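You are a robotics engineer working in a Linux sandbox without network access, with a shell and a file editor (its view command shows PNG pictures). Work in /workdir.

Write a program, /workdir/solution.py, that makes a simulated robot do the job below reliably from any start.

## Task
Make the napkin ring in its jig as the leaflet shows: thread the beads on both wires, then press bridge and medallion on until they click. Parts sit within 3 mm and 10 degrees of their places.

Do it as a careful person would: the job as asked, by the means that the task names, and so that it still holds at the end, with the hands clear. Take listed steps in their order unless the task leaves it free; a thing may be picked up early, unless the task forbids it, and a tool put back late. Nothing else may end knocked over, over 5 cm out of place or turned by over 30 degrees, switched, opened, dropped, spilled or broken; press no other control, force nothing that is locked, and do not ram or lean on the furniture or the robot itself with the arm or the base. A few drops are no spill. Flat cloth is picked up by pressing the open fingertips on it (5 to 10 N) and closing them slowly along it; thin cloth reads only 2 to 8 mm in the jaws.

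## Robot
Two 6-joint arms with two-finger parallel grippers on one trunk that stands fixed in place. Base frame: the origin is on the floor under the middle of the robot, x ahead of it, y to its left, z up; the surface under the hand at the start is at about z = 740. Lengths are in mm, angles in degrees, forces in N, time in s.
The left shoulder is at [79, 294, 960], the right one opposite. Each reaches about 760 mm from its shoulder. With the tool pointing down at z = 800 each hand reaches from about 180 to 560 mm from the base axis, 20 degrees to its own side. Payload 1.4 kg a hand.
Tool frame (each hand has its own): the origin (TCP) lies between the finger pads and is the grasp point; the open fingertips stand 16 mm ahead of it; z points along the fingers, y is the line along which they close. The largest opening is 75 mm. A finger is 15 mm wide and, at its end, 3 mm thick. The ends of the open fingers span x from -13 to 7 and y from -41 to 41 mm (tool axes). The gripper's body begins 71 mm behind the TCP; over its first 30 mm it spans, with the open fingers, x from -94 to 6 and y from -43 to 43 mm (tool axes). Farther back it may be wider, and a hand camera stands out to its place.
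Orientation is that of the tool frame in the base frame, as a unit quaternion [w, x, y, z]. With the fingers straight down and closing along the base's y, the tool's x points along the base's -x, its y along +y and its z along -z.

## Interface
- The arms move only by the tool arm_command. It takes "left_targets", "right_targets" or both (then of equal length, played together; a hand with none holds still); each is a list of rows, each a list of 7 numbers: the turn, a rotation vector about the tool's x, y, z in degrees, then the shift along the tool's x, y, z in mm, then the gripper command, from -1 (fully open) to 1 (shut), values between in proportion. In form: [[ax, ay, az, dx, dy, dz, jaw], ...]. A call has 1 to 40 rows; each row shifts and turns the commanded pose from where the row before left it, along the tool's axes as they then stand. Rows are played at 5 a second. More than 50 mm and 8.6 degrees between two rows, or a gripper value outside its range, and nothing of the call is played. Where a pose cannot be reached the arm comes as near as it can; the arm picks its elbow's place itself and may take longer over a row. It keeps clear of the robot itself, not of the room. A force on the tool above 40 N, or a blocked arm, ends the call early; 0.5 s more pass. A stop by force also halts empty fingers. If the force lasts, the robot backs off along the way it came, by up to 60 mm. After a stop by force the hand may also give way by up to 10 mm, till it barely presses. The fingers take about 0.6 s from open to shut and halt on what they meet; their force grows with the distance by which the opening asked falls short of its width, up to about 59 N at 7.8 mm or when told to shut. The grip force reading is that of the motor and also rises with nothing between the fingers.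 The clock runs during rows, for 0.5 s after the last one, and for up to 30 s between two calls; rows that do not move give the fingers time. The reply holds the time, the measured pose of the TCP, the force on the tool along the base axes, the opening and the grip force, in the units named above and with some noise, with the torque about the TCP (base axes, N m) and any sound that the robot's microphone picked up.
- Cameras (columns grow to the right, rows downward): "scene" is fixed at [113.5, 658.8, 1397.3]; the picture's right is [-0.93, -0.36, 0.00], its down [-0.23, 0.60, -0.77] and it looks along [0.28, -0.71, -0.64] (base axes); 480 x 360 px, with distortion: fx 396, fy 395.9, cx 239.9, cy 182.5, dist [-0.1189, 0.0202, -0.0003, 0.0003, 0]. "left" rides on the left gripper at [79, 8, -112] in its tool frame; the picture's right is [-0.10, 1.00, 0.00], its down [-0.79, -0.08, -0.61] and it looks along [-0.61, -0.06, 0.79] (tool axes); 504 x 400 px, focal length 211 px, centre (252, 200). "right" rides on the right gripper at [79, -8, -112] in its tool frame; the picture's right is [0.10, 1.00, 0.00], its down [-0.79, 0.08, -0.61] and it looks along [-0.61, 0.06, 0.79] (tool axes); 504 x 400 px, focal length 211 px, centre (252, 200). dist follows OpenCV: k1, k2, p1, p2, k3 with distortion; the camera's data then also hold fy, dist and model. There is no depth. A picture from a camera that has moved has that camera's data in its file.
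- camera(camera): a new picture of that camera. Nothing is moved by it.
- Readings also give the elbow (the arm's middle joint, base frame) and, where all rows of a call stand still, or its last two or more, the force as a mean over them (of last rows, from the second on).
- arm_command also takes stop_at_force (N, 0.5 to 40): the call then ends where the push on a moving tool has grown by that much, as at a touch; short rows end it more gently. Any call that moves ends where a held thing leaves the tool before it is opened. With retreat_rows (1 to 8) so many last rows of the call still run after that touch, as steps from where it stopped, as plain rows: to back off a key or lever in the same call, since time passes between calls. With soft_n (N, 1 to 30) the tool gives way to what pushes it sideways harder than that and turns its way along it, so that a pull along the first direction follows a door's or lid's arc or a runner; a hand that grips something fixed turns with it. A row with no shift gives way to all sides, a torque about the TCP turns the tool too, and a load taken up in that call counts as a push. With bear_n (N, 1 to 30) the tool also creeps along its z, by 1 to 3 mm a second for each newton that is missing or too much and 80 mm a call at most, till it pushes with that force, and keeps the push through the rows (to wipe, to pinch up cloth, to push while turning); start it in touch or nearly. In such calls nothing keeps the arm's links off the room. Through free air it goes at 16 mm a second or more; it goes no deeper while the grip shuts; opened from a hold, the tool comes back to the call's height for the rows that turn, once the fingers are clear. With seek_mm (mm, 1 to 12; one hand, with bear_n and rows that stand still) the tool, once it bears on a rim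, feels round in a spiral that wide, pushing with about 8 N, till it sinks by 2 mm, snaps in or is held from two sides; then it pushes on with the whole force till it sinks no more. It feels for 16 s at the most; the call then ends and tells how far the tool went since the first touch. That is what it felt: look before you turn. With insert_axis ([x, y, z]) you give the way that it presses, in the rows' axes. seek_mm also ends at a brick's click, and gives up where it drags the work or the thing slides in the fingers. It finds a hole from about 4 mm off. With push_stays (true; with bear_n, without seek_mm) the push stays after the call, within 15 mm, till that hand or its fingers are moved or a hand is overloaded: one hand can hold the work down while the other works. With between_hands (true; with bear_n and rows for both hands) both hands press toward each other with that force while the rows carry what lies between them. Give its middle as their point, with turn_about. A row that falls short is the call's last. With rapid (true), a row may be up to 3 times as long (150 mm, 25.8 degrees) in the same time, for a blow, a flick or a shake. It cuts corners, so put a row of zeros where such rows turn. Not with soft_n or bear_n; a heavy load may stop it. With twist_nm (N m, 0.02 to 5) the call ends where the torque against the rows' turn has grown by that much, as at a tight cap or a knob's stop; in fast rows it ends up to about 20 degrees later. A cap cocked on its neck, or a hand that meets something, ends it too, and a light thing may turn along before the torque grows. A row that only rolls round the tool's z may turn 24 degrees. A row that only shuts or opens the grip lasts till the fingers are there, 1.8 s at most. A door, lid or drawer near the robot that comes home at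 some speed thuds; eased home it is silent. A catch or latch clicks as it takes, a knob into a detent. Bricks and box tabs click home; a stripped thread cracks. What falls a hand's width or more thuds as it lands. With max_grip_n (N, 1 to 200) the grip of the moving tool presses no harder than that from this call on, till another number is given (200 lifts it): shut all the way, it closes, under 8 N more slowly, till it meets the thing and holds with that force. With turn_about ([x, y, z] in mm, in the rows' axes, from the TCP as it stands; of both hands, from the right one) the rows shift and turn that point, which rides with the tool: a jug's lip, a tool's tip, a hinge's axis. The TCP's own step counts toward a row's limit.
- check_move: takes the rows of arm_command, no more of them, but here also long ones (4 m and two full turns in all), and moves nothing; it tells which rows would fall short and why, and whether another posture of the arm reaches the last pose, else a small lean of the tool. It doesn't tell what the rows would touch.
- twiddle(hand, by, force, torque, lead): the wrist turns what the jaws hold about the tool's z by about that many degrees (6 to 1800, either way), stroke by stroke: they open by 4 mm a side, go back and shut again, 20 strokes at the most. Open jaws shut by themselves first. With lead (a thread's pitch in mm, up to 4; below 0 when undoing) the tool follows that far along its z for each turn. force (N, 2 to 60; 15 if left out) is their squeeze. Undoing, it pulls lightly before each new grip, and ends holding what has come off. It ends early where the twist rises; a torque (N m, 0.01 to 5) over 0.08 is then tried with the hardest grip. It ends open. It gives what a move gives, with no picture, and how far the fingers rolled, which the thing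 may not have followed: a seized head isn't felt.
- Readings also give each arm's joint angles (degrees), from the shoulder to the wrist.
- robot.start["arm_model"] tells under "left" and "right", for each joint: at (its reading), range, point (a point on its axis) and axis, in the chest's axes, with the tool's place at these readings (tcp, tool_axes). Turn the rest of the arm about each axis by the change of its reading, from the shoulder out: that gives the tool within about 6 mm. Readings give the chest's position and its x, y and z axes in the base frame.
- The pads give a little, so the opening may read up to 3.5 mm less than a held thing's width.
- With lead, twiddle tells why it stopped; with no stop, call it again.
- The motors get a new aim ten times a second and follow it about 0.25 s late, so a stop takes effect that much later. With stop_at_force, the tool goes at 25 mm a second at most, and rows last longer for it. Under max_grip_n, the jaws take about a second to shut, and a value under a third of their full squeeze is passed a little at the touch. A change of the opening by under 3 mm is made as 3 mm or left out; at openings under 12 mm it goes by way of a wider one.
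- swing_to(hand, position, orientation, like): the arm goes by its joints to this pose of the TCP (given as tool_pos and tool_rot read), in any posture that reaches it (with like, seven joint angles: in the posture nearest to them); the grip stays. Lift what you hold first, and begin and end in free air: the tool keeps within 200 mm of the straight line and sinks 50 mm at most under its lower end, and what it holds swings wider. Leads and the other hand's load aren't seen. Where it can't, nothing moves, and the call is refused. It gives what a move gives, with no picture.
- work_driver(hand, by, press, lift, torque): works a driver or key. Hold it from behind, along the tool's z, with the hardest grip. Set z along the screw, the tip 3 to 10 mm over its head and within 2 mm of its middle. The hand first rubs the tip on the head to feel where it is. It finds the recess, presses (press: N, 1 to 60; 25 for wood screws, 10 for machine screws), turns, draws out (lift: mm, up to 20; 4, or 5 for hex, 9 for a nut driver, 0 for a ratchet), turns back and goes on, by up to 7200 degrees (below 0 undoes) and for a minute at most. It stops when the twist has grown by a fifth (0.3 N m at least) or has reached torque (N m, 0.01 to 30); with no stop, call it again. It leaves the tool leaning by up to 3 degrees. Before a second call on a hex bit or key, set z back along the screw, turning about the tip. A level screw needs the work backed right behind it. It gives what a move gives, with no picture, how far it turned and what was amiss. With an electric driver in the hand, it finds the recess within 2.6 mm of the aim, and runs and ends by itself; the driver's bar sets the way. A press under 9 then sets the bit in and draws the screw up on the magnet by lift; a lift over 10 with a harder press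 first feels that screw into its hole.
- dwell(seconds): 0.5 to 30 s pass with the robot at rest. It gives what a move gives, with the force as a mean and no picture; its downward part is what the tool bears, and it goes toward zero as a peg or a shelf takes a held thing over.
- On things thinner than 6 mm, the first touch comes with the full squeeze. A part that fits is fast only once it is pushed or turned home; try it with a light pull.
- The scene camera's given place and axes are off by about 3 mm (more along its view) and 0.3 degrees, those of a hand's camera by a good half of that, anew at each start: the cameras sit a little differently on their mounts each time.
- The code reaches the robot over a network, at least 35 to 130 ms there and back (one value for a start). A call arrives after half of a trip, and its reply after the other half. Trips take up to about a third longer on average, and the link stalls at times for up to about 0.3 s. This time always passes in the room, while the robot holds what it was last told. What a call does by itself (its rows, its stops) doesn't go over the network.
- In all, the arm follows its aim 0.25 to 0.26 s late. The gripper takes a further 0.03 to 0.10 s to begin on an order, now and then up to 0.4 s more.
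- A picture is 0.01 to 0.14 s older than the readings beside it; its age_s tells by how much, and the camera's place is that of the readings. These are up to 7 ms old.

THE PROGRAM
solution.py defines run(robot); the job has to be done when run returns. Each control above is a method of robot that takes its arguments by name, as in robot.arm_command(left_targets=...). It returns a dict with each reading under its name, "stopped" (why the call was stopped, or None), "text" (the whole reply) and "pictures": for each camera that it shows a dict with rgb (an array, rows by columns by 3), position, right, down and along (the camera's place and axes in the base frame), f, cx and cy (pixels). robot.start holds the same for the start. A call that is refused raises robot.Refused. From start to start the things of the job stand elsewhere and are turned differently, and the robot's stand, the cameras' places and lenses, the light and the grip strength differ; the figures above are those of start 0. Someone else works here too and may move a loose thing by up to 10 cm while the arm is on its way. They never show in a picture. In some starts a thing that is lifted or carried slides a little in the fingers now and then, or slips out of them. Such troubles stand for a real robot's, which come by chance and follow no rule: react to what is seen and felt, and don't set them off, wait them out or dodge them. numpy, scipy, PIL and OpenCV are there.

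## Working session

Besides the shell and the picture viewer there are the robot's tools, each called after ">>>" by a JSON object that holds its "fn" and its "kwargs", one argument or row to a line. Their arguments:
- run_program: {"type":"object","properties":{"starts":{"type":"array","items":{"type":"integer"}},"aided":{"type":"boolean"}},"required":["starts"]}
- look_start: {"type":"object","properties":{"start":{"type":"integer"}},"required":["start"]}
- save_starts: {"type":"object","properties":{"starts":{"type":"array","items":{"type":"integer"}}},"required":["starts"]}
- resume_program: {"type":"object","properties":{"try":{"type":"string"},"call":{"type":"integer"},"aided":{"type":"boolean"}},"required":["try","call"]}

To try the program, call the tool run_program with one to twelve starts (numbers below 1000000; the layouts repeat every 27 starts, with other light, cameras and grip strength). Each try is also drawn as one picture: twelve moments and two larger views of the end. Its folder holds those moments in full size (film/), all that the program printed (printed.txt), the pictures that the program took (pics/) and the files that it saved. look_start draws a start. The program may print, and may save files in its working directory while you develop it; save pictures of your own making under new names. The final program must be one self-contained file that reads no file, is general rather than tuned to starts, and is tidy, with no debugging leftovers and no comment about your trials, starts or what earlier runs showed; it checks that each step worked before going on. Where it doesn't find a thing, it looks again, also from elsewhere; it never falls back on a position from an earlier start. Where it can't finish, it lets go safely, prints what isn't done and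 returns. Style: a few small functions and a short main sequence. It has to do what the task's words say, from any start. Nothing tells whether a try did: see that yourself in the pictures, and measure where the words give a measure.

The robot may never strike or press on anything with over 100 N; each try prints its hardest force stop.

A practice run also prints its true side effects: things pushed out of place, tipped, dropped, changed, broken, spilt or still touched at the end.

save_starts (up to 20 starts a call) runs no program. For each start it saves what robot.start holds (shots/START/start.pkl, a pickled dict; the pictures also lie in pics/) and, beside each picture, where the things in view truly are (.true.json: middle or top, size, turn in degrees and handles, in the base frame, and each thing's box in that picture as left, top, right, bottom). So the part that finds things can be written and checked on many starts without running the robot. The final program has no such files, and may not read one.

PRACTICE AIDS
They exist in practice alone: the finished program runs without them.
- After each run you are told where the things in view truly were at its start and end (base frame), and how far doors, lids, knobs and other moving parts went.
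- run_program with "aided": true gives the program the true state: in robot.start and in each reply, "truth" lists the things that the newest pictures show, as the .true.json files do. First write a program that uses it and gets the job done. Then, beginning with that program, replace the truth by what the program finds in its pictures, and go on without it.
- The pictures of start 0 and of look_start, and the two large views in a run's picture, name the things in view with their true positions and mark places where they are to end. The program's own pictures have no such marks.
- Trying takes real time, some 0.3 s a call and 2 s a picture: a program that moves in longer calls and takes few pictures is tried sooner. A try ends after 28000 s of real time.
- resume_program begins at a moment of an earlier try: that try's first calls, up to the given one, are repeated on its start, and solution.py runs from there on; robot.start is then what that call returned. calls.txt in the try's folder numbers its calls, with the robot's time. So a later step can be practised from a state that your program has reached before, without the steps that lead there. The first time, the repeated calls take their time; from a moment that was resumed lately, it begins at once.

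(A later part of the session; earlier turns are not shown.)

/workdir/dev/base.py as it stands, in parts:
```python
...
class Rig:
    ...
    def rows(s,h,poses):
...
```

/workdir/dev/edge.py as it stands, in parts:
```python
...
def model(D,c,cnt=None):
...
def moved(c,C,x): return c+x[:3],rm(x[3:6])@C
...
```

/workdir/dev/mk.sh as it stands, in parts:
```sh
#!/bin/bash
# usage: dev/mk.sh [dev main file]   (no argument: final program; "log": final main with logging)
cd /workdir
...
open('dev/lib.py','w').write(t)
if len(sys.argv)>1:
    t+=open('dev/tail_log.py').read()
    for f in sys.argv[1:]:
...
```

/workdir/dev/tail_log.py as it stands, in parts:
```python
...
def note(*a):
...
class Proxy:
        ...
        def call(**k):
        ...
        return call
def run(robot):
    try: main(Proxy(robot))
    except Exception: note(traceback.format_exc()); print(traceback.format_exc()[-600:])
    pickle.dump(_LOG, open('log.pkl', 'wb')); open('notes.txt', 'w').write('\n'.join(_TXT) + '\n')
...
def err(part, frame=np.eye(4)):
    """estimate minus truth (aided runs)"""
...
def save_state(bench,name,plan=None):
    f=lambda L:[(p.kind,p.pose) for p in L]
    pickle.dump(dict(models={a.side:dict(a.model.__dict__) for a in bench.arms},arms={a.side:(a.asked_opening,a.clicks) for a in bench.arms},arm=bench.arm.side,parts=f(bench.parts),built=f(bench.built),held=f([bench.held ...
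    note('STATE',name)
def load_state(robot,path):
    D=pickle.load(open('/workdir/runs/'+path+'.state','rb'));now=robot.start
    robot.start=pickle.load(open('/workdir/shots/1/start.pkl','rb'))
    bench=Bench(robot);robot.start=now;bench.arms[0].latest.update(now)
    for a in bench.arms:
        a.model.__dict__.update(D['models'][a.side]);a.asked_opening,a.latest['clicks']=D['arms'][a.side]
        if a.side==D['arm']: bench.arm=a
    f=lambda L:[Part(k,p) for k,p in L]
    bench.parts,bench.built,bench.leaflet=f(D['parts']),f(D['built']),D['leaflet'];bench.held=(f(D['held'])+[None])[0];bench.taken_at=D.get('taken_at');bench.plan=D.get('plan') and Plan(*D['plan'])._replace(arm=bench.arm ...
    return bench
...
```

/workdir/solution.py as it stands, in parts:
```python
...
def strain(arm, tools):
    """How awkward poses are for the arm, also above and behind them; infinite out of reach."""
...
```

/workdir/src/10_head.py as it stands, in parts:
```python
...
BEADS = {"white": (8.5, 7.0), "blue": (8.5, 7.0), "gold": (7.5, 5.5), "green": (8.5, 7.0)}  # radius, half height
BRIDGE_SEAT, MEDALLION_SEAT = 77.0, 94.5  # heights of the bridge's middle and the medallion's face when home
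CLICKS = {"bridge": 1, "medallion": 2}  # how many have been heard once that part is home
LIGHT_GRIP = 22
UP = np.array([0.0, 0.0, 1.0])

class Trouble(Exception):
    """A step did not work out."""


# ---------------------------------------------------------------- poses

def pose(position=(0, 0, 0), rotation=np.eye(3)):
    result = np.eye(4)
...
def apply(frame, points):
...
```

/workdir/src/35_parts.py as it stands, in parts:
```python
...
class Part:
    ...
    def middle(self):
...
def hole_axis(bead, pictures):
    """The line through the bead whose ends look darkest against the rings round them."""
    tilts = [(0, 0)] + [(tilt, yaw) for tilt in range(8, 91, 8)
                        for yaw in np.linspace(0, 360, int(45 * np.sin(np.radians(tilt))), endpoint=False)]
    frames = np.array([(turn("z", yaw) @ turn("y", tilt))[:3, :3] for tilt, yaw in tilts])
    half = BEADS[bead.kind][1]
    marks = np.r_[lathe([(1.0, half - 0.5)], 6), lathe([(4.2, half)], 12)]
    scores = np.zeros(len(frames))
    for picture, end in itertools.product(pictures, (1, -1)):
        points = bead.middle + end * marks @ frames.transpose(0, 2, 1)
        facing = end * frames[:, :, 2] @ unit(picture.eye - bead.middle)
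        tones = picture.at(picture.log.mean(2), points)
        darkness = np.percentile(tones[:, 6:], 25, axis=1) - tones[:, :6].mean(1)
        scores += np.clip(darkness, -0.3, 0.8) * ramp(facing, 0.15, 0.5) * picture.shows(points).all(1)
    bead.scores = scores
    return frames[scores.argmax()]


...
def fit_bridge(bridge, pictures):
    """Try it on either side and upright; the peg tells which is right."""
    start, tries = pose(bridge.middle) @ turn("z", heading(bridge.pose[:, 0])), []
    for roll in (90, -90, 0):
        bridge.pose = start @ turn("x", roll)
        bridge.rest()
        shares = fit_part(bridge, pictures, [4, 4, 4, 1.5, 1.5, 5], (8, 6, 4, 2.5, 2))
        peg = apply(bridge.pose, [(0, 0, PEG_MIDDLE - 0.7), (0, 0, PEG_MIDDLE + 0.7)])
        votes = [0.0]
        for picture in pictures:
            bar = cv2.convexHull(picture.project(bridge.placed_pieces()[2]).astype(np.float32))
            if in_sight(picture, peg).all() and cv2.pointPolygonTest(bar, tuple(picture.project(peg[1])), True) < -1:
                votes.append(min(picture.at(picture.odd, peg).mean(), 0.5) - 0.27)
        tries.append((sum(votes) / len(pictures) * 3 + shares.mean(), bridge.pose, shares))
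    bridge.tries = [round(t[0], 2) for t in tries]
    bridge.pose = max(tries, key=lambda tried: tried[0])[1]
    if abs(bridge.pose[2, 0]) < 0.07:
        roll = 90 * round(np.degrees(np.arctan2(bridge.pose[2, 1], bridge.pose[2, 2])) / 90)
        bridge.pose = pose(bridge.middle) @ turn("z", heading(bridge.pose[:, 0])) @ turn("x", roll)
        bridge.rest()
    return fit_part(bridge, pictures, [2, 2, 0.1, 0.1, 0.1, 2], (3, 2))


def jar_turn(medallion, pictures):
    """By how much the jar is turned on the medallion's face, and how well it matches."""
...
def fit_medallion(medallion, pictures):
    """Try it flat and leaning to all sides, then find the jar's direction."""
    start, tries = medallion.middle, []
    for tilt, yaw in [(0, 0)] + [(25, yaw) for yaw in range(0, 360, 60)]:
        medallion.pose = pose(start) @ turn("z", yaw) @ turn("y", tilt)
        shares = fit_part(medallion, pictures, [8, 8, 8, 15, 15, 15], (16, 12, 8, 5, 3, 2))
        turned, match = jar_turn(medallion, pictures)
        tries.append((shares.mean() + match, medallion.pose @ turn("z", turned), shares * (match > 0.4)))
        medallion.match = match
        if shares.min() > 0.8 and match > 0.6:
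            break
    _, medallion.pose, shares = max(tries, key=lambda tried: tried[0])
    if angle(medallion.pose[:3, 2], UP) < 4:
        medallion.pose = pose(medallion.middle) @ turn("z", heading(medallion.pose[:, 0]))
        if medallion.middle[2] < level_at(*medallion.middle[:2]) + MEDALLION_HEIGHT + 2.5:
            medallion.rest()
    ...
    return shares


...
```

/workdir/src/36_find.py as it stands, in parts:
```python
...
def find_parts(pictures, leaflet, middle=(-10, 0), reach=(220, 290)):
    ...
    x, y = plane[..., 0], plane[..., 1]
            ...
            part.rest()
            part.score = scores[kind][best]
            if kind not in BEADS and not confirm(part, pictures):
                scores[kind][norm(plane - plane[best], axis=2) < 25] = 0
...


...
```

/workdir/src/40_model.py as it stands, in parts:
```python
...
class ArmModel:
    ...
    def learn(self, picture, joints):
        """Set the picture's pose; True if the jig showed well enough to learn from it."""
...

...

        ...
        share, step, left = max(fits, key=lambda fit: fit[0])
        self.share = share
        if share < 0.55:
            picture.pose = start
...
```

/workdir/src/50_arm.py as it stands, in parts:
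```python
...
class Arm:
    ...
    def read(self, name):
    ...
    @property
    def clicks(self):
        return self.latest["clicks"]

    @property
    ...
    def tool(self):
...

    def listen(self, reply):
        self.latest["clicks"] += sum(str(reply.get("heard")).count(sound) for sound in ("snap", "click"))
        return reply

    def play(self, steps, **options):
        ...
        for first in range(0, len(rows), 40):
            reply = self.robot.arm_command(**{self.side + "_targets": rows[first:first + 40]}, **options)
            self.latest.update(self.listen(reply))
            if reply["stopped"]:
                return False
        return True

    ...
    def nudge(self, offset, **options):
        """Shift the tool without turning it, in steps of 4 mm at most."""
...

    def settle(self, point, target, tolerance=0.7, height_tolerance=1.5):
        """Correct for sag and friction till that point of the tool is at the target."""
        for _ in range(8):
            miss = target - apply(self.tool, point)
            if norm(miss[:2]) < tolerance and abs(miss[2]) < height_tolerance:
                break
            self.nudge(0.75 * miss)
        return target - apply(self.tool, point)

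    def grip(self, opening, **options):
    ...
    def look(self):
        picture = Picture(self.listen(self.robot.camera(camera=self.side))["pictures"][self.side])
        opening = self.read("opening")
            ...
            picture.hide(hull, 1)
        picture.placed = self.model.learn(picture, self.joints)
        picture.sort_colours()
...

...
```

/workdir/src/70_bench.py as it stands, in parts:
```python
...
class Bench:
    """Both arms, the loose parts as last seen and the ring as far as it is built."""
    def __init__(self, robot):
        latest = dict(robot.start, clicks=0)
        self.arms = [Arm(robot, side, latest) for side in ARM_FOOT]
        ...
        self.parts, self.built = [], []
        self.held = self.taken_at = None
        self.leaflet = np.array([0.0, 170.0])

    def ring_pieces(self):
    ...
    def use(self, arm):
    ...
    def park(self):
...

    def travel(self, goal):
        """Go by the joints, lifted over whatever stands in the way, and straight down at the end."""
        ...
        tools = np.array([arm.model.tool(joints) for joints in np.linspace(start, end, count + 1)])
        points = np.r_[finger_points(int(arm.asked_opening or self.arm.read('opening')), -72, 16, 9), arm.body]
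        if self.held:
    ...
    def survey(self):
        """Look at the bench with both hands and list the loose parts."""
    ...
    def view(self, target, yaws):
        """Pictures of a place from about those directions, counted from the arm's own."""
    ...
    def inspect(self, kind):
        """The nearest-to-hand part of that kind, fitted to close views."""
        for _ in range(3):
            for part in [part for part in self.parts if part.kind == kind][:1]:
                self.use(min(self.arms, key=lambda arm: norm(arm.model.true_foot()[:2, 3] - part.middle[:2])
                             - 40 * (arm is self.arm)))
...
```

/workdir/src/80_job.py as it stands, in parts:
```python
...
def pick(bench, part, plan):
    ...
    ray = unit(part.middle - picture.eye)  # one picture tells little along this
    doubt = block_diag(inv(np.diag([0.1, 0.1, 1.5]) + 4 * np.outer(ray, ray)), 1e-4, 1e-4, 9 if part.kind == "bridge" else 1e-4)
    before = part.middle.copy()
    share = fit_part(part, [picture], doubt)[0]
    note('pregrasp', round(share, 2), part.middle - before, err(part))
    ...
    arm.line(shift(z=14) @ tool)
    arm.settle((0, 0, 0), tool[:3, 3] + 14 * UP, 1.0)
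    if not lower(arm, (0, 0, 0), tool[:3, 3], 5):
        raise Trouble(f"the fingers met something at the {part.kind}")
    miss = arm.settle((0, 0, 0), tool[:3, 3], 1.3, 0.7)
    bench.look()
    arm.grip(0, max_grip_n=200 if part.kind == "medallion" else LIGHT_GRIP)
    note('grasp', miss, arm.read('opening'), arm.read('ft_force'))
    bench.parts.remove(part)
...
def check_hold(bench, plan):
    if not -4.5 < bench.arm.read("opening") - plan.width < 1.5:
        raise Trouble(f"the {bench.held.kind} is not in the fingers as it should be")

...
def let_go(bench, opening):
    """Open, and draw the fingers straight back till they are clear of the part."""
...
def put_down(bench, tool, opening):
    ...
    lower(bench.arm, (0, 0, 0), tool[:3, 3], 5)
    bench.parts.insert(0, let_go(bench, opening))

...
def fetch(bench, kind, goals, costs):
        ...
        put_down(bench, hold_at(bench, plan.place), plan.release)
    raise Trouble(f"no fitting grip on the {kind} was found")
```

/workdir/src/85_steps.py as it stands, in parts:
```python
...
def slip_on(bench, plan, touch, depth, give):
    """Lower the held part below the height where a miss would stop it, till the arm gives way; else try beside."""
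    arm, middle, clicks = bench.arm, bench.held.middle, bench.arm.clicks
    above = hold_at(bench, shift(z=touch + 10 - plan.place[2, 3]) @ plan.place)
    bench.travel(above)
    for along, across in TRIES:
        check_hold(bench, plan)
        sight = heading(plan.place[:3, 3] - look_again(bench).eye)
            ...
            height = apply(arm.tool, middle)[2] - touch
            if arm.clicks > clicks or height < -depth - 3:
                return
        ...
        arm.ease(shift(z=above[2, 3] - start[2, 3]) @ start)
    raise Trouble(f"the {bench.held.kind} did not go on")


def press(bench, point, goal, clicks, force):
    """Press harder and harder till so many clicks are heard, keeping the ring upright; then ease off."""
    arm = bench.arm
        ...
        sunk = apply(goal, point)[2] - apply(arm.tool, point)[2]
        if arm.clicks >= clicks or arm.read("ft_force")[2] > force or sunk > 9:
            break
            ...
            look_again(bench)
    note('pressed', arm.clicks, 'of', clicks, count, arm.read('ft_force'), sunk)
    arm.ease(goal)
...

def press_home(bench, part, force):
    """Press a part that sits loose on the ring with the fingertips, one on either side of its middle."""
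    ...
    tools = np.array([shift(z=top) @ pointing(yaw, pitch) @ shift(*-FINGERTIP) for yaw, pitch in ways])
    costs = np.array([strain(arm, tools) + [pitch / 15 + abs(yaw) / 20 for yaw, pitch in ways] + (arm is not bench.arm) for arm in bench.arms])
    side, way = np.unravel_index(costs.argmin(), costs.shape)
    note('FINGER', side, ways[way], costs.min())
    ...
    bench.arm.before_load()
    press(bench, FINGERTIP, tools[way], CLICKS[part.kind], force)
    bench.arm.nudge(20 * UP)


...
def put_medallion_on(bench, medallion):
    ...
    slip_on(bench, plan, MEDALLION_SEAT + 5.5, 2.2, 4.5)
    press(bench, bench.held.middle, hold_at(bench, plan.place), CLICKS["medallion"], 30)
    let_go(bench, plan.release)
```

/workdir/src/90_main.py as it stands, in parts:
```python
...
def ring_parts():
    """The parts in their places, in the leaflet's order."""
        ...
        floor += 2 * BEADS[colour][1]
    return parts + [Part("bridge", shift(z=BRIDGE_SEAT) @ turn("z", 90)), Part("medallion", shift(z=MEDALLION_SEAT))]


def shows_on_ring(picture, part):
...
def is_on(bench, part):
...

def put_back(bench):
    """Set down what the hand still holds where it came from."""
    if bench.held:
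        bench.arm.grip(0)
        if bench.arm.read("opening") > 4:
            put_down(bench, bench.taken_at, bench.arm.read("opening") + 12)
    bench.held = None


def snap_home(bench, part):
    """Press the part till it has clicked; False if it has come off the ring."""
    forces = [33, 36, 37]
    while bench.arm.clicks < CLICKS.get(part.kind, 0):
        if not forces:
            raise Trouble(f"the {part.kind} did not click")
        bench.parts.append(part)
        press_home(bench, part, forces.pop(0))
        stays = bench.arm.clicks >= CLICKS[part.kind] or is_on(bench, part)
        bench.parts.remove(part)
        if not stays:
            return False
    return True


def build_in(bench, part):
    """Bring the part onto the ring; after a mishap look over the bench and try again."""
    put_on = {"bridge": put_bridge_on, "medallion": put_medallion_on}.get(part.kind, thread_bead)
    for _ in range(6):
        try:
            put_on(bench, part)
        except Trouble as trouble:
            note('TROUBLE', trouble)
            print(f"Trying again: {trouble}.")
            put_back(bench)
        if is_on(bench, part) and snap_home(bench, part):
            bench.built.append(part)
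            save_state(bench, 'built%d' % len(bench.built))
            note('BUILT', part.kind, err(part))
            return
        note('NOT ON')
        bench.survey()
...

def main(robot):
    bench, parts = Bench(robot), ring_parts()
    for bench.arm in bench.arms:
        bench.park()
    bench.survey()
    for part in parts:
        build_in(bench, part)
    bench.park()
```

```bash
cd /workdir; python - <<'P'
def sub(p,a,b):
    s=open(p).read(); assert s.count(a)==1,(p,a,s.count(a)); open(p,'w').write(s.replace(a,b))
p='src/90_main.py'
s=open(p).read()
a=s.index('def put_back')
s=s[:a]+'''def put_back(bench):
    """Set down what the hand still holds where it came from."""
    if bench.held:
        bench.arm.grip(0)
        if bench.arm.read("opening") > 4:
            put_down(bench, bench.taken_at, bench.arm.read("opening") + 12)
    bench.held = None


def put_on(bench, part):
    {"bridge": put_bridge_on, "medallion": put_medallion_on}.get(part.kind, thread_bead)(bench, part)
    if not is_on(bench, part):
        raise Trouble(f"the {name(part.kind)} is not on the ring")


def build_in(bench, part):
    """Bring the part home on the ring; after a mishap see how things stand and try again."""
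    for bench.attempt in range(7):
        try:
            put_back(bench)
            if bench.attempt == 0:
                put_on(bench, part)
            elif not is_on(bench, part):
                bench.survey()
                put_on(bench, part)
            if bench.arm.clicks < CLICKS.get(part.kind, 0):
                press_home(bench, part)
            bench.built.append(part)
            save_state(bench, 'built%d' % len(bench.built))
            note('BUILT', part.kind, err(part))
            return
        except Trouble as trouble:
            note('TROUBLE', trouble)
            print(f"Mishap: {trouble}.")
    raise Trouble(f"the {name(part.kind)} could not be put on")


def check_jar(bench, medallion):
    turned, match = jar_turn(medallion, bench.view(medallion.middle, (0,)))
    note('JAR', turned, match)
    if match > 0.45 and 10 < turned < 350:
        raise Trouble("the jar on the medallion does not point as in the leaflet")


def stand_clear(bench):
    """Let go of whatever is held and take the hand away."""
    for step in (put_back, Bench.park):
        try:
            step(bench)
        except Trouble as trouble:
            print(f"Not done: {trouble}.")


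def run(robot):
    bench, parts = Bench(robot), ring_parts()
    try:
        bench.park_both()
        bench.survey()
        for part in parts:
            build_in(bench, part)
        check_jar(bench, parts[-1])
        print("The napkin ring is finished.")
    except Trouble as trouble:
        missing = [name(part.kind) for part in parts[len(bench.built):]]
        print(f"Not done: {trouble}. Not on the ring: {', '.join(missing) or 'nothing'}.")
    stand_clear(bench)
'''
open(p,'w').write(s)
sub('src/10_head.py','''class Trouble(Exception):
    """A step did not work out."""
''','''class Trouble(Exception):
    """A step did not work out."""


def name(kind):
    return f"{kind} bead" if kind in BEADS else kind
''')
sub('src/70_bench.py','''    def travel(self, goal):''','''    def park_both(self):
        for self.arm in self.arms:
            self.park()

    def travel(self, goal):''')
sub('src/70_bench.py','''        self.held = self.taken_at = None
''','''        self.held = self.taken_at = None
        self.attempt = 0
''')
sub('src/70_bench.py','''        """The nearest-to-hand part of that kind, fitted to close views."""
        for _ in range(3):
            for part in [part for part in self.parts if part.kind == kind][:1]:
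                self.use(''','''        """A part of that kind, fitted to close views; after mishaps another one is taken."""
        for again in range(3):
            if again:
                self.survey()
            parts = [part for part in self.parts if part.kind == kind]
            if parts:
                part = parts[0] if parts[0] is self.set_down else parts[self.attempt // 2 % len(parts)]
                self.use(''')
sub('src/70_bench.py','''                    return part
            self.survey()
        raise Trouble(f"no {kind} was found")''','''                    return part
        raise Trouble(f"no {name(kind)} was found")''')
sub('src/70_bench.py','self.held = self.taken_at = None','self.held = self.taken_at = self.set_down = None')
sub('src/80_job.py','''    bench.parts.insert(0, let_go(bench, opening))''','''    bench.set_down = let_go(bench, opening)
    bench.parts.insert(0, bench.set_down)''')
sub('src/80_job.py','''    if not -4.5 < bench.arm.read("opening") - plan.width < 1.5:
''','''    give = 2.0 if bench.held.kind == "bridge" else 3.3  # of the pads
    if not -give < bench.arm.read("opening") - plan.width < 0.5:
''')
s=open('src/80_job.py').read().replace('the {part.kind}','the {name(part.kind)}').replace('the {bench.held.kind}','the {name(bench.held.kind)}').replace('the {kind}','the {name(kind)}')
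s=s.replace('    before = part.middle.copy()\n','    before = part.middle.copy()  # dev\n').replace('''    miss = arm.settle((0, 0, 0), tool[:3, 3], 1.3, 0.7)
''','''    arm.settle((0, 0, 0), tool[:3, 3], 1.3, 0.7)
''').replace("note('grasp', miss,","note('grasp', tool[:3, 3] - arm.tool[:3, 3],")
open('src/80_job.py','w').write(s)
sub('src/50_arm.py','''        """Correct for sag and friction till that point of the tool is at the target."""
        for _ in range(8):
            miss = target - apply(self.tool, point)
            if norm(miss[:2]) < tolerance and abs(miss[2]) < height_tolerance:
                break
            self.nudge(0.75 * miss)
        return target - apply(self.tool, point)
''','''        """Correct for sag and friction till the tool is at the target."""
        for _ in range(8):
            miss = target - self.tool[:3, 3]
            if norm(miss[:2]) < tolerance and abs(miss[2]) < height_tolerance:
                break
            self.nudge(0.75 * miss)
''')
sub('src/50_arm.py','def settle(self, point, target, tolerance=0.7, height_tolerance=1.5)','def settle(self, target, tolerance, height_tolerance=1.5)')
s=open('src/80_job.py').read().replace('arm.settle((0, 0, 0), ','arm.settle(');open('src/80_job.py','w').write(s)
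sub('src/50_arm.py','''            reply = self.robot.arm_command(**{self.side + "_targets": rows[first:first + 40]}, **options)
            self.latest.update(self.listen(reply))
            if reply["stopped"]:
''','''            self.latest.update(self.call("arm_command", **{self.side + "_targets": rows[first:first + 40]}, **options))
            if self.latest["stopped"]:
''')
sub('src/50_arm.py','''    def listen(self, reply):
        self.latest''','''    def call(self, control, **arguments):
        """Use one of the robot's controls and count the clicks heard."""
        try:
            reply = getattr(self.robot, control)(**arguments)
        except self.robot.Refused as refusal:
            raise Trouble(f"the robot refused a call ({refusal})") from refusal
        self.latest''')
sub('src/50_arm.py','self.listen(self.robot.camera(camera=self.side))','self.call("camera", camera=self.side)')
sub('src/50_arm.py','picture.placed = self.model.learn(picture, self.joints)','picture.placed = self.model.learn(picture, self.joints)')
sub('src/85_steps.py','def press_home(bench, part, force):','def press_home(bench, part):')
sub('src/85_steps.py','''CLICKS[part.kind], force)
    bench.arm.nudge(20 * UP)
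''','''CLICKS[part.kind], 35)
    bench.arm.nudge(20 * UP)
    if bench.arm.clicks < CLICKS[part.kind]:
        raise Trouble(f"the {part.kind} did not click")
''')
sub('src/85_steps.py','the {bench.held.kind} did','the {name(bench.held.kind)} did')
sub('src/35_parts.py','    bead.scores = scores\n','')
sub('src/35_parts.py','    bridge.tries = [round(t[0], 2) for t in tries]\n','    bridge.tries = [round(t[0], 2) for t in tries]  # dev\n')
sub('src/35_parts.py','        medallion.match = match\n','')
sub('src/36_find.py','            part.score = scores[kind][best]\n','            part.score = scores[kind][best]  # dev\n')
sub('src/40_model.py','        self.share = share\n','        self.share = share  # dev\n')
sub('src/70_bench.py',"self.arm.read('opening')",'arm.read("opening")')
sub('dev/tail_log.py','''def run(robot):
    try: main(Proxy(robot))''','''main = run
def run(robot):
    try: main(Proxy(robot))''')
sub('dev/mk.sh','''if len(sys.argv)>1:
''','''if len(sys.argv)==1:
    t=''.join(l for l in t.splitlines(True) if not l.strip().startswith(('note(','save_state(')) and not l.rstrip().endswith('# dev'))
else:
''')
P
dev/mk.sh; grep -nE "note|err\(|truth|show\(|dev|save_state" solution.py; python -m pyflakes solution.py 2>&1 | head; awk 'length>120' solution.py | wc -l; wc solution.py; grep -n "\bname\b" solution.py | head -20; dev/mk.sh log
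```

```text
python3.13: No module named pyflakes
6
 1439  8489 67682 solution.py
39:def name(kind):
749:    def read(self, name):
750:        return self.latest[f"{self.side}_{name}"]
1113:        raise Trouble(f"no {name(kind)} was found")
1130:        raise Trouble(f"the {name(part.kind)} is no longer where it was")
1135:        raise Trouble(f"the fingers met something at the {name(part.kind)}")
1164:        raise Trouble(f"the {name(bench.held.kind)} is not in the fingers as it should be")
1236:        raise Trouble(f"the {name(part.kind)} cannot be reached")
1249:    raise Trouble(f"no fitting grip on the {name(kind)} was found")
1288:    raise Trouble(f"the {name(bench.held.kind)} did not go on")
1390:        raise Trouble(f"the {name(part.kind)} is not on the ring")
1409:    raise Trouble(f"the {name(part.kind)} could not be put on")
1437:        missing = [name(part.kind) for part in parts[len(bench.built):]]
```

```bash
cd /workdir; python - <<'P'
def sub(p,a,b):
    s=open(p).read(); assert s.count(a)==1,(p,a,s.count(a)); open(p,'w').write(s.replace(a,b))
sub('src/10_head.py','''CLICKS = {"bridge": 1, "medallion": 2}  # how many have been heard once that part is home
''','')
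sub('src/50_arm.py','''    def clicks(self):
        return self.latest["clicks"]
''','''    def clicked(self):
        return self.latest["clicked"]

    def listen_anew(self):
        self.latest["clicked"] = False
''')
sub('src/50_arm.py','''and count the clicks heard.''','''and note whether a click is heard.''')
sub('src/50_arm.py','''self.latest["clicks"] += sum(str(reply.get("heard")).count(sound) for sound in ("snap", "click"))''','''self.latest["clicked"] |= any(sound in str(reply.get("heard")) for sound in ("snap", "click"))''')
sub('src/70_bench.py','dict(robot.start, clicks=0)','dict(robot.start, clicked=False)')
sub('src/85_steps.py','arm, middle, clicks = bench.arm, bench.held.middle, bench.arm.clicks','arm, middle = bench.arm, bench.held.middle')
sub('src/85_steps.py','''    bench.travel(above)
''','''    bench.travel(above)
    arm.listen_anew()
''')
sub('src/85_steps.py','if arm.clicks > clicks or height','if arm.clicked or height')
sub('src/85_steps.py','def press(bench, point, goal, clicks, force):','def press(bench, point, goal, force):')
sub('src/85_steps.py','till so many clicks are heard','till a click is heard')
sub('src/85_steps.py','if arm.clicks >= clicks or','if arm.clicked or')
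sub('src/85_steps.py',"arm.clicks, 'of', clicks,","arm.clicked,")
sub('src/85_steps.py','tools[way], CLICKS[part.kind], 35)','tools[way], 35)')
sub('src/85_steps.py','if bench.arm.clicks < CLICKS[part.kind]:','if not bench.arm.clicked:')
sub('src/85_steps.py','CLICKS["medallion"], 30)','30)')
sub('src/85_steps.py','''    costs = np.array([strain(arm, tools) + [pitch / 15 + abs(yaw) / 20 for yaw, pitch in ways] + (arm is not bench.arm) for arm in bench.arms])
''','''    slants = [pitch / 15 + abs(yaw) / 20 for yaw, pitch in ways]
    costs = np.array([strain(arm, tools) + slants + (arm is not bench.arm) for arm in bench.arms])
''')
sub('src/90_main.py','if bench.arm.clicks < CLICKS.get(part.kind, 0):','if part.kind not in BEADS and not bench.arm.clicked:')
sub('src/90_main.py','''    for bench.attempt in range(7):
        try:''','''    bench.arm.listen_anew()
    for bench.attempt in range(7):
        try:''')
sub('src/80_job.py','''    doubt = block_diag(inv(np.diag([0.1, 0.1, 1.5]) + 4 * np.outer(ray, ray)), 1e-4, 1e-4, 9 if part.kind == "bridge" else 1e-4)
''','''    yaw_doubt = 9 if part.kind == "bridge" else 1e-4
    doubt = block_diag(inv(np.diag([0.1, 0.1, 1.5]) + 4 * np.outer(ray, ray)), 1e-4, 1e-4, yaw_doubt)
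''')
s=open('dev/tail_log.py').read().replace('a.clicks','a.clicked').replace("a.latest['clicks']","a.latest['clicked']");open('dev/tail_log.py','w').write(s)
open('dev/x4.py','w').write('''
def main(robot):
    bench=load_state(robot,open('/workdir/dev/resume.txt').read().strip())
    for part in ring_parts()[len(bench.built):]:
        build_in(bench, part)
    stand_clear(bench)
''')
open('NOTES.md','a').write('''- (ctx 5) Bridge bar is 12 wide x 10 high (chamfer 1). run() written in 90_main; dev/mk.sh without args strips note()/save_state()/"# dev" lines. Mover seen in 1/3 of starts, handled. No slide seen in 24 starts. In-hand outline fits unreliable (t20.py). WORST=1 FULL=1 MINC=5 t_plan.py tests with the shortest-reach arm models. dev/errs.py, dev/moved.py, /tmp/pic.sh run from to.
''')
P
dev/mk.sh; awk 'length>120 {print FILENAME": "FNR": "$0}' solution.py; dev/mk.sh log; python -c "
import sys; sys.path.insert(0,'.'); import solution"; cd dev; python t_parts.py 2>&1 | grep -E "FALSE|bridge" | cut -c1-140
```

```text
solution.py: 462:             terms = [picture.misses(apply(part.pose, points), found - across * swell, across, part.middle, max(reach, 5))
solution.py: 976:     for cost, picks, puts, arm, grip, width, gap, aside in sorted(options, key=lambda o: o[0] + o[1].min() + o[2].min()):
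solution.py: 979:         pick_cost, pick = ground.best(arm, places @ grip @ aside, picks, best.cost - cost - puts.min(), width, width + gap)
solution.py: 1072:                 tools = np.array([shift(x, y * arm.sign, z) @ pointing(yaw * arm.sign, more) for more in range(pitch, 55, 5)])
    bridge 0.81 [-0.39  0.36 -0.04] [0.97 0.9  0.69 0.68] tilt 90/90 yaw 5/-176 [0.5  0.93 0.79]
    bridge 0.94 [-0.58  0.07 -0.01] [0.92 0.93 0.91 0.87] tilt 90/90 yaw 31/31 [1.14 0.67 0.89]
    bridge 0.78 [ 0.15 -0.06  0.13] [0.9  0.92 0.96 1.  ] tilt 90/90 yaw 162/-18 [0.82 0.95 0.86]
    bridge 0.91 [-0.12 -0.01 -0.01] [1.   0.95 0.98] tilt 0/0 yaw 77/77 [0.68 0.69 0.98]
    bridge 0.89 [ 0.05  0.23 -0.1 ] [0.82 0.76 0.87 0.93] tilt 90/90 yaw 27/27 [1.04 0.52 0.85]
    bridge 0.67 [-0.96 -0.58  0.15] [0.89 1.   0.98] tilt 90/90 yaw 53/-128 [0.62 1.24 0.73]
    bridge 0.59 [-0.91  0.32  0.03] [0.93 0.96 0.95 0.98] tilt 90/90 yaw 122/122 [1.09 0.59 0.85]
    bridge 0.90 [ 0.22 -0.23 -0.02] [1.   0.73 0.67] tilt 90/90 yaw 110/-70 [0.26 0.97 0.86]
    bridge 0.73 [-0.21 -0.02 -0.04] [0.96 0.78 0.96 0.91] tilt 90/90 yaw 48/48 [1.04 0.43 0.89]
```

>>> {"fn": "run_program", "kwargs": {
  "starts": [552,589,618,646,648,677,705,733],
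  "aided": true
}}

```text
start 552: the program ran to its end; ended at 648 s after 545 calls; force stops 0; side effects: none; picture: runs/024_start552/film.png
truly, at the start (base frame, mm): white bead middle [635.0, 177.0, 757.0], turned 95.0 degrees; white bead middle [667.0, 108.0, 747.0], turned 122.0 degrees; blue bead middle [398.0, 31.0, 747.0], turned 99.0 degrees; blue bead middle [567.0, 217.0, 757.0], turned -107.0 degrees; white bead middle [465.0, -119.0, 747.0], turned -30.0 degrees; white bead middle [637.0, 49.0, 747.0], turned -29.0 degrees; gold bead middle [504.0, 112.0, 745.0], turned -32.0 degrees; gold bead middle [455.0, 76.0, 745.0], turned -86.0 degrees; brass bridge middle [409.0, 126.0, 746.0], turned -18.0 degrees; jar medallion middle [466.0, -5.0, 746.0], turned -70.0 degrees; green bead middle [527.0, 176.0, 757.0], turned 180.0 degrees; brass ring frame middle [575.0, 50.0, 785.0], turned -90.0 degrees; green bead middle [623.0, 224.0, 757.0], turned 180.0 degrees
truly, at the end (base frame, mm): white bead middle [575.0, 20.0, 793.0], turned 55.0 degrees; white bead middle [575.0, 79.0, 793.0], turned 93.0 degrees; blue bead middle [575.0, 79.0, 779.0], turned 86.0 degrees; blue bead middle [575.0, 20.0, 779.0], turned -168.0 degrees; white bead middle [574.0, 20.0, 765.0], turned -41.0 degrees; white bead middle [574.0, 79.0, 765.0], turned -17.0 degrees; gold bead middle [575.0, 19.0, 805.0], turned -57.0 degrees; gold bead middle [574.0, 79.0, 805.0], turned -77.0 degrees; brass bridge middle [575.0, 49.0, 820.0], turned 90.0 degrees; jar medallion middle [575.0, 49.0, 828.0], turned -90.0 degrees; green bead middle [527.0, 176.0, 757.0], turned 180.0 degrees; green bead middle [623.0, 224.0, 757.0], turned 180.0 degrees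; drip pan middle [648.0, -315.0, 758.0], turned 180.0 degrees; drip pan middle [648.0, -400.0, 758.0], turned 180.0 degrees; small roof middle [670.0, 403.0, 762.0], turned -95.0 degrees; drip pan middle [648.0, -485.0, 758.0], turned 180.0 degrees
The napkin ring is finished.

start 589: the program ran to its end; ended at 604 s after 453 calls; force stops 0; side effects: none; picture: runs/024_start589/film.png
truly, at the start (base frame, mm): white bead middle [595.0, -104.0, 747.0], turned -94.0 degrees; white bead middle [565.0, -180.0, 747.0], turned 151.0 degrees; blue bead middle [539.0, -82.0, 747.0], turned 147.0 degrees; blue bead middle [378.0, -208.0, 747.0], turned 105.0 degrees; white bead middle [470.0, 82.0, 757.0], turned 119.0 degrees; white bead middle [400.0, -68.0, 747.0], turned 92.0 degrees; gold bead middle [481.0, 45.0, 755.0], turned -178.0 degrees; gold bead middle [415.0, -155.0, 745.0], turned 46.0 degrees; brass bridge middle [283.0, -45.0, 746.0], turned -128.0 degrees; jar medallion middle [332.0, -136.0, 746.0], turned 116.0 degrees; green bead middle [427.0, 26.0, 757.0], turned 180.0 degrees; green bead middle [523.0, 74.0, 757.0], turned 180.0 degrees; brass ring frame middle [475.0, -100.0, 785.0], turned -90.0 degrees; small roof middle [570.0, 253.0, 762.0], turned -95.0 degrees
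truly, at the end (base frame, mm): white bead middle [475.0, -130.0, 765.0], turned -105.0 degrees; white bead middle [475.0, -71.0, 765.0], turned 161.0 degrees; blue bead middle [476.0, -71.0, 779.0], turned 169.0 degrees; blue bead middle [475.0, -130.0, 779.0], turned 110.0 degrees; white bead middle [475.0, -130.0, 793.0], turned 107.0 degrees; white bead middle [476.0, -70.0, 793.0], turned 72.0 degrees; gold bead middle [475.0, -70.0, 805.0], turned -152.0 degrees; gold bead middle [475.0, -130.0, 805.0], turned 42.0 degrees; brass bridge middle [475.0, -100.0, 820.0], turned 90.0 degrees; jar medallion middle [475.0, -100.0, 828.0], turned -90.0 degrees; small roof middle [570.0, 253.0, 762.0], turned -95.0 degrees; drip pan middle [548.0, -465.0, 758.0], turned 180.0 degrees; brass ring frame middle [475.0, -100.0, 785.0], turned -90.0 degrees; large roof middle [590.0, 425.0, 767.0], turned -86.0 degrees; green bead middle [427.0, 26.0, 757.0], turned 180.0 degrees; drip pan middle [548.0, -550.0, 758.0], turned 180.0 degrees
The napkin ring is finished.

start 618: the program ran to its end; ended at 586 s after 446 calls; force stops 0; side effects: none; picture: runs/024_start618/film.png
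truly, at the start (base frame, mm): white bead middle [540.0, -115.0, 747.0], turned 14.0 degrees; white bead middle [306.0, 46.0, 747.0], turned 94.0 degrees; blue bead middle [373.0, -96.0, 747.0], turned 111.0 degrees; white bead middle [322.0, -115.0, 747.0], turned 98.0 degrees; white bead middle [392.0, -58.0, 747.0], turned 10.0 degrees; gold bead middle [316.0, -169.0, 745.0], turned 32.0 degrees; gold bead middle [476.0, 56.0, 755.0], turned 43.0 degrees; brass bridge middle [332.0, -273.0, 746.0], turned -53.0 degrees; jar medallion middle [470.0, -252.0, 756.0], turned -3.0 degrees; brass ring frame middle [475.0, -100.0, 785.0], turned -90.0 degrees; large roof middle [590.0, 425.0, 767.0], turned -86.0 degrees; small roof middle [570.0, 253.0, 762.0], turned -95.0 degrees; green bead middle [427.0, 26.0, 757.0], turned 180.0 degrees; drip pan middle [548.0, -465.0, 758.0], turned 180.0 degrees; green bead middle [523.0, 74.0, 757.0], turned 180.0 degrees; upper storey middle [685.0, 264.0, 765.0], turned -98.0 degrees
truly, at the end (base frame, mm): white bead middle [475.0, -71.0, 765.0], turned 35.0 degrees; white bead middle [475.0, -130.0, 793.0], turned 54.0 degrees; blue bead middle [475.0, -71.0, 779.0], turned 97.0 degrees; blue bead middle [475.0, -130.0, 779.0], turned 97.0 degrees; white bead middle [475.0, -70.0, 793.0], turned 87.0 degrees; white bead middle [475.0, -130.0, 765.0], turned -1.0 degrees; gold bead middle [475.0, -130.0, 805.0], turned 22.0 degrees; gold bead middle [475.0, -70.0, 805.0], turned 57.0 degrees; brass bridge middle [475.0, -100.0, 820.0], turned 90.0 degrees; jar medallion middle [475.0, -100.0, 828.0], turned -89.0 degrees; drip pan middle [548.0, -465.0, 758.0], turned 180.0 degrees; small roof middle [570.0,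 253.0, 762.0], turned -95.0 degrees; brass ring frame middle [475.0, -100.0, 785.0], turned -90.0 degrees; large roof middle [590.0, 425.0, 767.0], turned -86.0 degrees; green bead middle [427.0, 26.0, 757.0], turned 180.0 degrees; drip pan middle [548.0, -550.0, 758.0], turned 180.0 degrees
The napkin ring is finished.

start 646: the program ran to its end; ended at 624 s after 504 calls; force stops 0; side effects: none; picture: runs/024_start646/film.png
truly, at the start (base frame, mm): white bead middle [570.0, -93.0, 757.0], turned -142.0 degrees; white bead middle [520.0, -68.0, 757.0], turned 124.0 degrees; blue bead middle [461.0, -12.0, 747.0], turned 26.0 degrees; blue bead middle [615.0, 81.0, 747.0], turned -5.0 degrees; white bead middle [398.0, -16.0, 747.0], turned -123.0 degrees; white bead middle [631.0, 38.0, 747.0], turned -22.0 degrees; gold bead middle [436.0, 129.0, 745.0], turned 43.0 degrees; gold bead middle [465.0, 46.0, 745.0], turned -10.0 degrees; brass bridge middle [378.0, 55.0, 746.0], turned 122.0 degrees; jar medallion middle [664.0, -128.0, 746.0], turned -85.0 degrees; green bead middle [477.0, 176.0, 757.0], turned 180.0 degrees; brass ring frame middle [525.0, 50.0, 785.0], turned -90.0 degrees; green bead middle [573.0, 224.0, 757.0], turned 180.0 degrees; drip pan middle [598.0, -485.0, 758.0], turned 180.0 degrees; drip pan middle [598.0, -400.0, 758.0], turned 180.0 degrees; drip pan middle [598.0, -315.0, 758.0], turned 180.0 degrees
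truly, at the end (base frame, mm): white bead middle [525.0, 20.0, 793.0], turned -118.0 degrees; white bead middle [525.0, 80.0, 793.0], turned 133.0 degrees; blue bead middle [526.0, 20.0, 779.0], turned 36.0 degrees; blue bead middle [525.0, 80.0, 779.0], turned -4.0 degrees; white bead middle [526.0, 20.0, 765.0], turned -98.0 degrees; white bead middle [525.0, 80.0, 765.0], turned -7.0 degrees; gold bead middle [525.0, 80.0, 805.0], turned 84.0 degrees; gold bead middle [525.0, 20.0, 805.0], turned -21.0 degrees; brass bridge middle [525.0, 50.0, 820.0], turned 90.0 degrees; jar medallion middle [525.0, 50.0, 828.0], turned -90.0 degrees; green bead middle [477.0, 176.0, 757.0], turned 180.0 degrees; green bead middle [573.0, 224.0, 757.0], turned 180.0 degrees; drip pan middle [598.0, -315.0, 758.0], turned 180.0 degrees; drip pan middle [598.0, -400.0, 758.0], turned 180.0 degrees; small roof middle [620.0, 403.0, 762.0], turned -95.0 degrees; drip pan middle [598.0, -485.0, 758.0], turned 180.0 degrees
The napkin ring is finished.

start 648: the program ran to its end; ended at 661 s after 484 calls; force stops 0; side effects: none; picture: runs/024_start648/film.png
truly, at the start (base frame, mm): white bead middle [303.0, -92.0, 747.0], turned 109.0 degrees; white bead middle [548.0, -5.0, 747.0], turned 83.0 degrees; blue bead middle [286.0, 16.0, 747.0], turned 41.0 degrees; blue bead middle [300.0, 113.0, 747.0], turned -138.0 degrees; white bead middle [340.0, 193.0, 748.0], turned -85.0 degrees; white bead middle [587.0, -19.0, 747.0], turned 163.0 degrees; gold bead middle [344.0, 75.0, 745.0], turned 123.0 degrees; gold bead middle [339.0, 34.0, 745.0], turned 68.0 degrees; brass bridge middle [411.0, -13.0, 746.0], turned 130.0 degrees; jar medallion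 middle [510.0, -100.0, 756.0], turned -90.0 degrees; green bead middle [427.0, 176.0, 757.0], turned 180.0 degrees; brass ring frame middle [475.0, 50.0, 785.0], turned -90.0 degrees; green bead middle [523.0, 224.0, 757.0], turned 180.0 degrees; drip pan middle [548.0, -315.0, 758.0], turned 180.0 degrees; small roof middle [570.0, 403.0, 762.0], turned -95.0 degrees
truly, at the end (base frame, mm): white bead middle [475.0, 20.0, 793.0], turned 107.0 degrees; white bead middle [475.0, 21.0, 765.0], turned 73.0 degrees; blue bead middle [475.0, 20.0, 779.0], turned 68.0 degrees; blue bead middle [476.0, 80.0, 779.0], turned -132.0 degrees; white bead middle [475.0, 80.0, 793.0], turned -108.0 degrees; white bead middle [475.0, 79.0, 765.0], turned 173.0 degrees; gold bead middle [475.0, 20.0, 805.0], turned 77.0 degrees; brass bridge middle [475.0, 50.0, 820.0], turned 90.0 degrees; jar medallion middle [475.0, 50.0, 828.0], turned -90.0 degrees; green bead middle [427.0, 176.0, 757.0], turned 180.0 degrees; drip pan middle [548.0, -315.0, 758.0], turned 180.0 degrees; green bead middle [523.0, 224.0, 757.0], turned 180.0 degrees; drip pan middle [548.0, -400.0, 758.0], turned 180.0 degrees; small roof middle [570.0, 403.0, 762.0], turned -95.0 degrees; candle cup middle [632.0, -315.0, 770.0], turned 180.0 degrees; brass ring frame middle [475.0, 50.0, 785.0], turned -90.0 degrees
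The napkin ring is finished.

start 677: the program ran to its end; ended at 751 s after 571 calls; force stops 0; side effects: none; picture: runs/024_start677/film.png
truly, at the start (base frame, mm): white bead middle [334.0, 25.0, 747.0], turned 91.0 degrees; white bead middle [348.0, -40.0, 747.0], turned 116.0 degrees; blue bead middle [626.0, -114.0, 747.0], turned -81.0 degrees; blue bead middle [405.0, -126.0, 747.0], turned -38.0 degrees; white bead middle [481.0, 25.0, 747.0], turned 91.0 degrees; white bead middle [442.0, -12.0, 747.0], turned -170.0 degrees; gold bead middle [419.0, 32.0, 747.0], turned -120.0 degrees; gold bead middle [358.0, -97.0, 745.0], turned 142.0 degrees; brass bridge middle [623.0, -62.0, 746.0], turned 27.0 degrees; jar medallion middle [535.0, -189.0, 756.0], turned 104.0 degrees; green bead middle [477.0, 76.0, 757.0], turned 180.0 degrees; brass ring frame middle [525.0, -50.0, 785.0], turned -90.0 degrees; green bead middle [573.0, 124.0, 757.0], turned 180.0 degrees; small roof middle [620.0, 303.0, 762.0], turned -95.0 degrees
truly, at the end (base frame, mm): white bead middle [525.0, -80.0, 793.0], turned 100.0 degrees; white bead middle [525.0, -80.0, 765.0], turned 99.0 degrees; blue bead middle [525.0, -80.0, 779.0], turned -69.0 degrees; blue bead middle [525.0, -20.0, 779.0], turned -37.0 degrees; white bead middle [525.0, -20.0, 793.0], turned -80.0 degrees; white bead middle [525.0, -20.0, 765.0], turned -170.0 degrees; gold bead middle [525.0, -20.0, 805.0], turned -42.0 degrees; gold bead middle [525.0, -80.0, 805.0], turned 134.0 degrees; brass bridge middle [525.0, -50.0, 820.0], turned 90.0 degrees; jar medallion middle [525.0, -50.0, 828.0], turned -90.0 degrees; drip pan middle [598.0, -415.0, 758.0],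 turned 180.0 degrees; green bead middle [477.0, 76.0, 757.0], turned 180.0 degrees; small roof middle [620.0, 303.0, 762.0], turned -95.0 degrees; green bead middle [573.0, 124.0, 757.0], turned 180.0 degrees; drip pan middle [598.0, -500.0, 758.0], turned 180.0 degrees; brass ring frame middle [525.0, -50.0, 785.0], turned -90.0 degrees
The napkin ring is finished.

start 705: the program ran to its end; ended at 981 s after 648 calls; force stops 0; side effects: none; picture: runs/024_start705/film.png
truly, at the start (base frame, mm): white bead middle [482.0, 257.0, 757.0], turned 92.0 degrees; white bead middle [608.0, 130.0, 747.0], turned 32.0 degrees; blue bead middle [532.0, 189.0, 748.0], turned -167.0 degrees; blue bead middle [330.0, -4.0, 747.0], turned 146.0 degrees; white bead middle [324.0, 186.0, 747.0], turned -37.0 degrees; white bead middle [550.0, 124.0, 747.0], turned -48.0 degrees; gold bead middle [374.0, 177.0, 745.0], turned -71.0 degrees; gold bead middle [404.0, 63.0, 745.0], turned 143.0 degrees; brass bridge middle [324.0, 69.0, 746.0], turned 48.0 degrees; jar medallion middle [564.0, -90.0, 755.0], turned -56.0 degrees; green bead middle [427.0, 226.0, 757.0], turned 180.0 degrees; drip pan middle [548.0, -350.0, 758.0], turned 180.0 degrees; drip pan middle [548.0, -435.0, 758.0], turned 180.0 degrees; green bead middle [523.0, 274.0, 757.0], turned 180.0 degrees; drip pan middle [548.0, -265.0, 758.0], turned 180.0 degrees; brass ring frame middle [475.0, 100.0, 785.0], turned -90.0 degrees
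truly, at the end (base frame, mm): white bead middle [475.0, 70.0, 793.0], turned 102.0 degrees; white bead middle [475.0, 70.0, 765.0], turned 21.0 degrees; blue bead middle [475.0, 130.0, 779.0], turned -27.0 degrees; blue bead middle [475.0, 71.0, 779.0], turned 170.0 degrees; white bead middle [475.0, 130.0, 793.0], turned -50.0 degrees; white bead middle [475.0, 130.0, 765.0], turned -40.0 degrees; gold bead middle [475.0, 130.0, 805.0], turned -44.0 degrees; gold bead middle [475.0, 70.0, 805.0], turned 173.0 degrees; brass bridge middle [475.0, 100.0, 820.0], turned 90.0 degrees; jar medallion middle [475.0, 100.0, 828.0], turned -91.0 degrees; green bead middle [427.0, 226.0, 757.0], turned 180.0 degrees; green bead middle [523.0, 274.0, 757.0], turned 180.0 degrees; drip pan middle [548.0, -350.0, 758.0], turned 180.0 degrees; drip pan middle [548.0, -265.0, 758.0], turned 180.0 degrees; drip pan middle [548.0, -435.0, 758.0], turned 180.0 degrees; brass ring frame middle [475.0, 100.0, 785.0], turned -90.0 degrees
Mishap: no medallion was found.
Mishap: no medallion was found.
The napkin ring is finished.

start 733: the program ran to its end; ended at 539 s after 425 calls; force stops 0; side effects: none; picture: runs/024_start733/film.png
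truly, at the start (base frame, mm): white bead middle [613.0, 201.0, 747.0], turned 23.0 degrees; white bead middle [570.0, 43.0, 747.0], turned -123.0 degrees; blue bead middle [564.0, 286.0, 757.0], turned 71.0 degrees; blue bead middle [520.0, 63.0, 747.0], turned -72.0 degrees; white bead middle [563.0, 236.0, 757.0], turned -174.0 degrees; white bead middle [472.0, -55.0, 757.0], turned -33.0 degrees; gold bead middle [487.0, 230.0, 755.0], turned -3.0 degrees; gold bead middle [584.0, 133.0, 745.0], turned 54.0 degrees; brass bridge middle [348.0, 187.0, 746.0], turned 101.0 degrees; jar medallion middle [343.0, 95.0, 746.0], turned -91.0 degrees; green bead middle [427.0, 226.0, 757.0], turned 180.0 degrees; brass ring frame middle [475.0, 100.0, 785.0], turned -90.0 degrees; green bead middle [523.0, 274.0, 757.0], turned 180.0 degrees; drip pan middle [548.0, -265.0, 758.0], turned 180.0 degrees; small roof middle [570.0, 453.0, 762.0], turned -95.0 degrees
truly, at the end (base frame, mm): white bead middle [475.0, 70.0, 765.0], turned -12.0 degrees; white bead middle [476.0, 130.0, 765.0], turned -129.0 degrees; blue bead middle [476.0, 130.0, 779.0], turned 107.0 degrees; blue bead middle [475.0, 70.0, 779.0], turned -102.0 degrees; white bead middle [476.0, 130.0, 793.0], turned -158.0 degrees; white bead middle [475.0, 70.0, 793.0], turned -25.0 degrees; gold bead middle [476.0, 130.0, 805.0], turned -39.0 degrees; gold bead middle [475.0, 70.0, 805.0], turned 33.0 degrees; brass bridge middle [475.0, 100.0, 820.0], turned 90.0 degrees; jar medallion middle [475.0, 100.0, 828.0], turned -90.0 degrees; green bead middle [427.0, 226.0, 757.0], turned 180.0 degrees; green bead middle [523.0, 274.0, 757.0], turned 180.0 degrees; drip pan middle [548.0, -350.0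, 758.0], turned 180.0 degrees; drip pan middle [548.0, -265.0, 758.0], turned 180.0 degrees; drip pan middle [548.0, -435.0, 758.0], turned 180.0 degrees; brass ring frame middle [475.0, 100.0, 785.0], turned -90.0 degrees
The napkin ring is finished.
```

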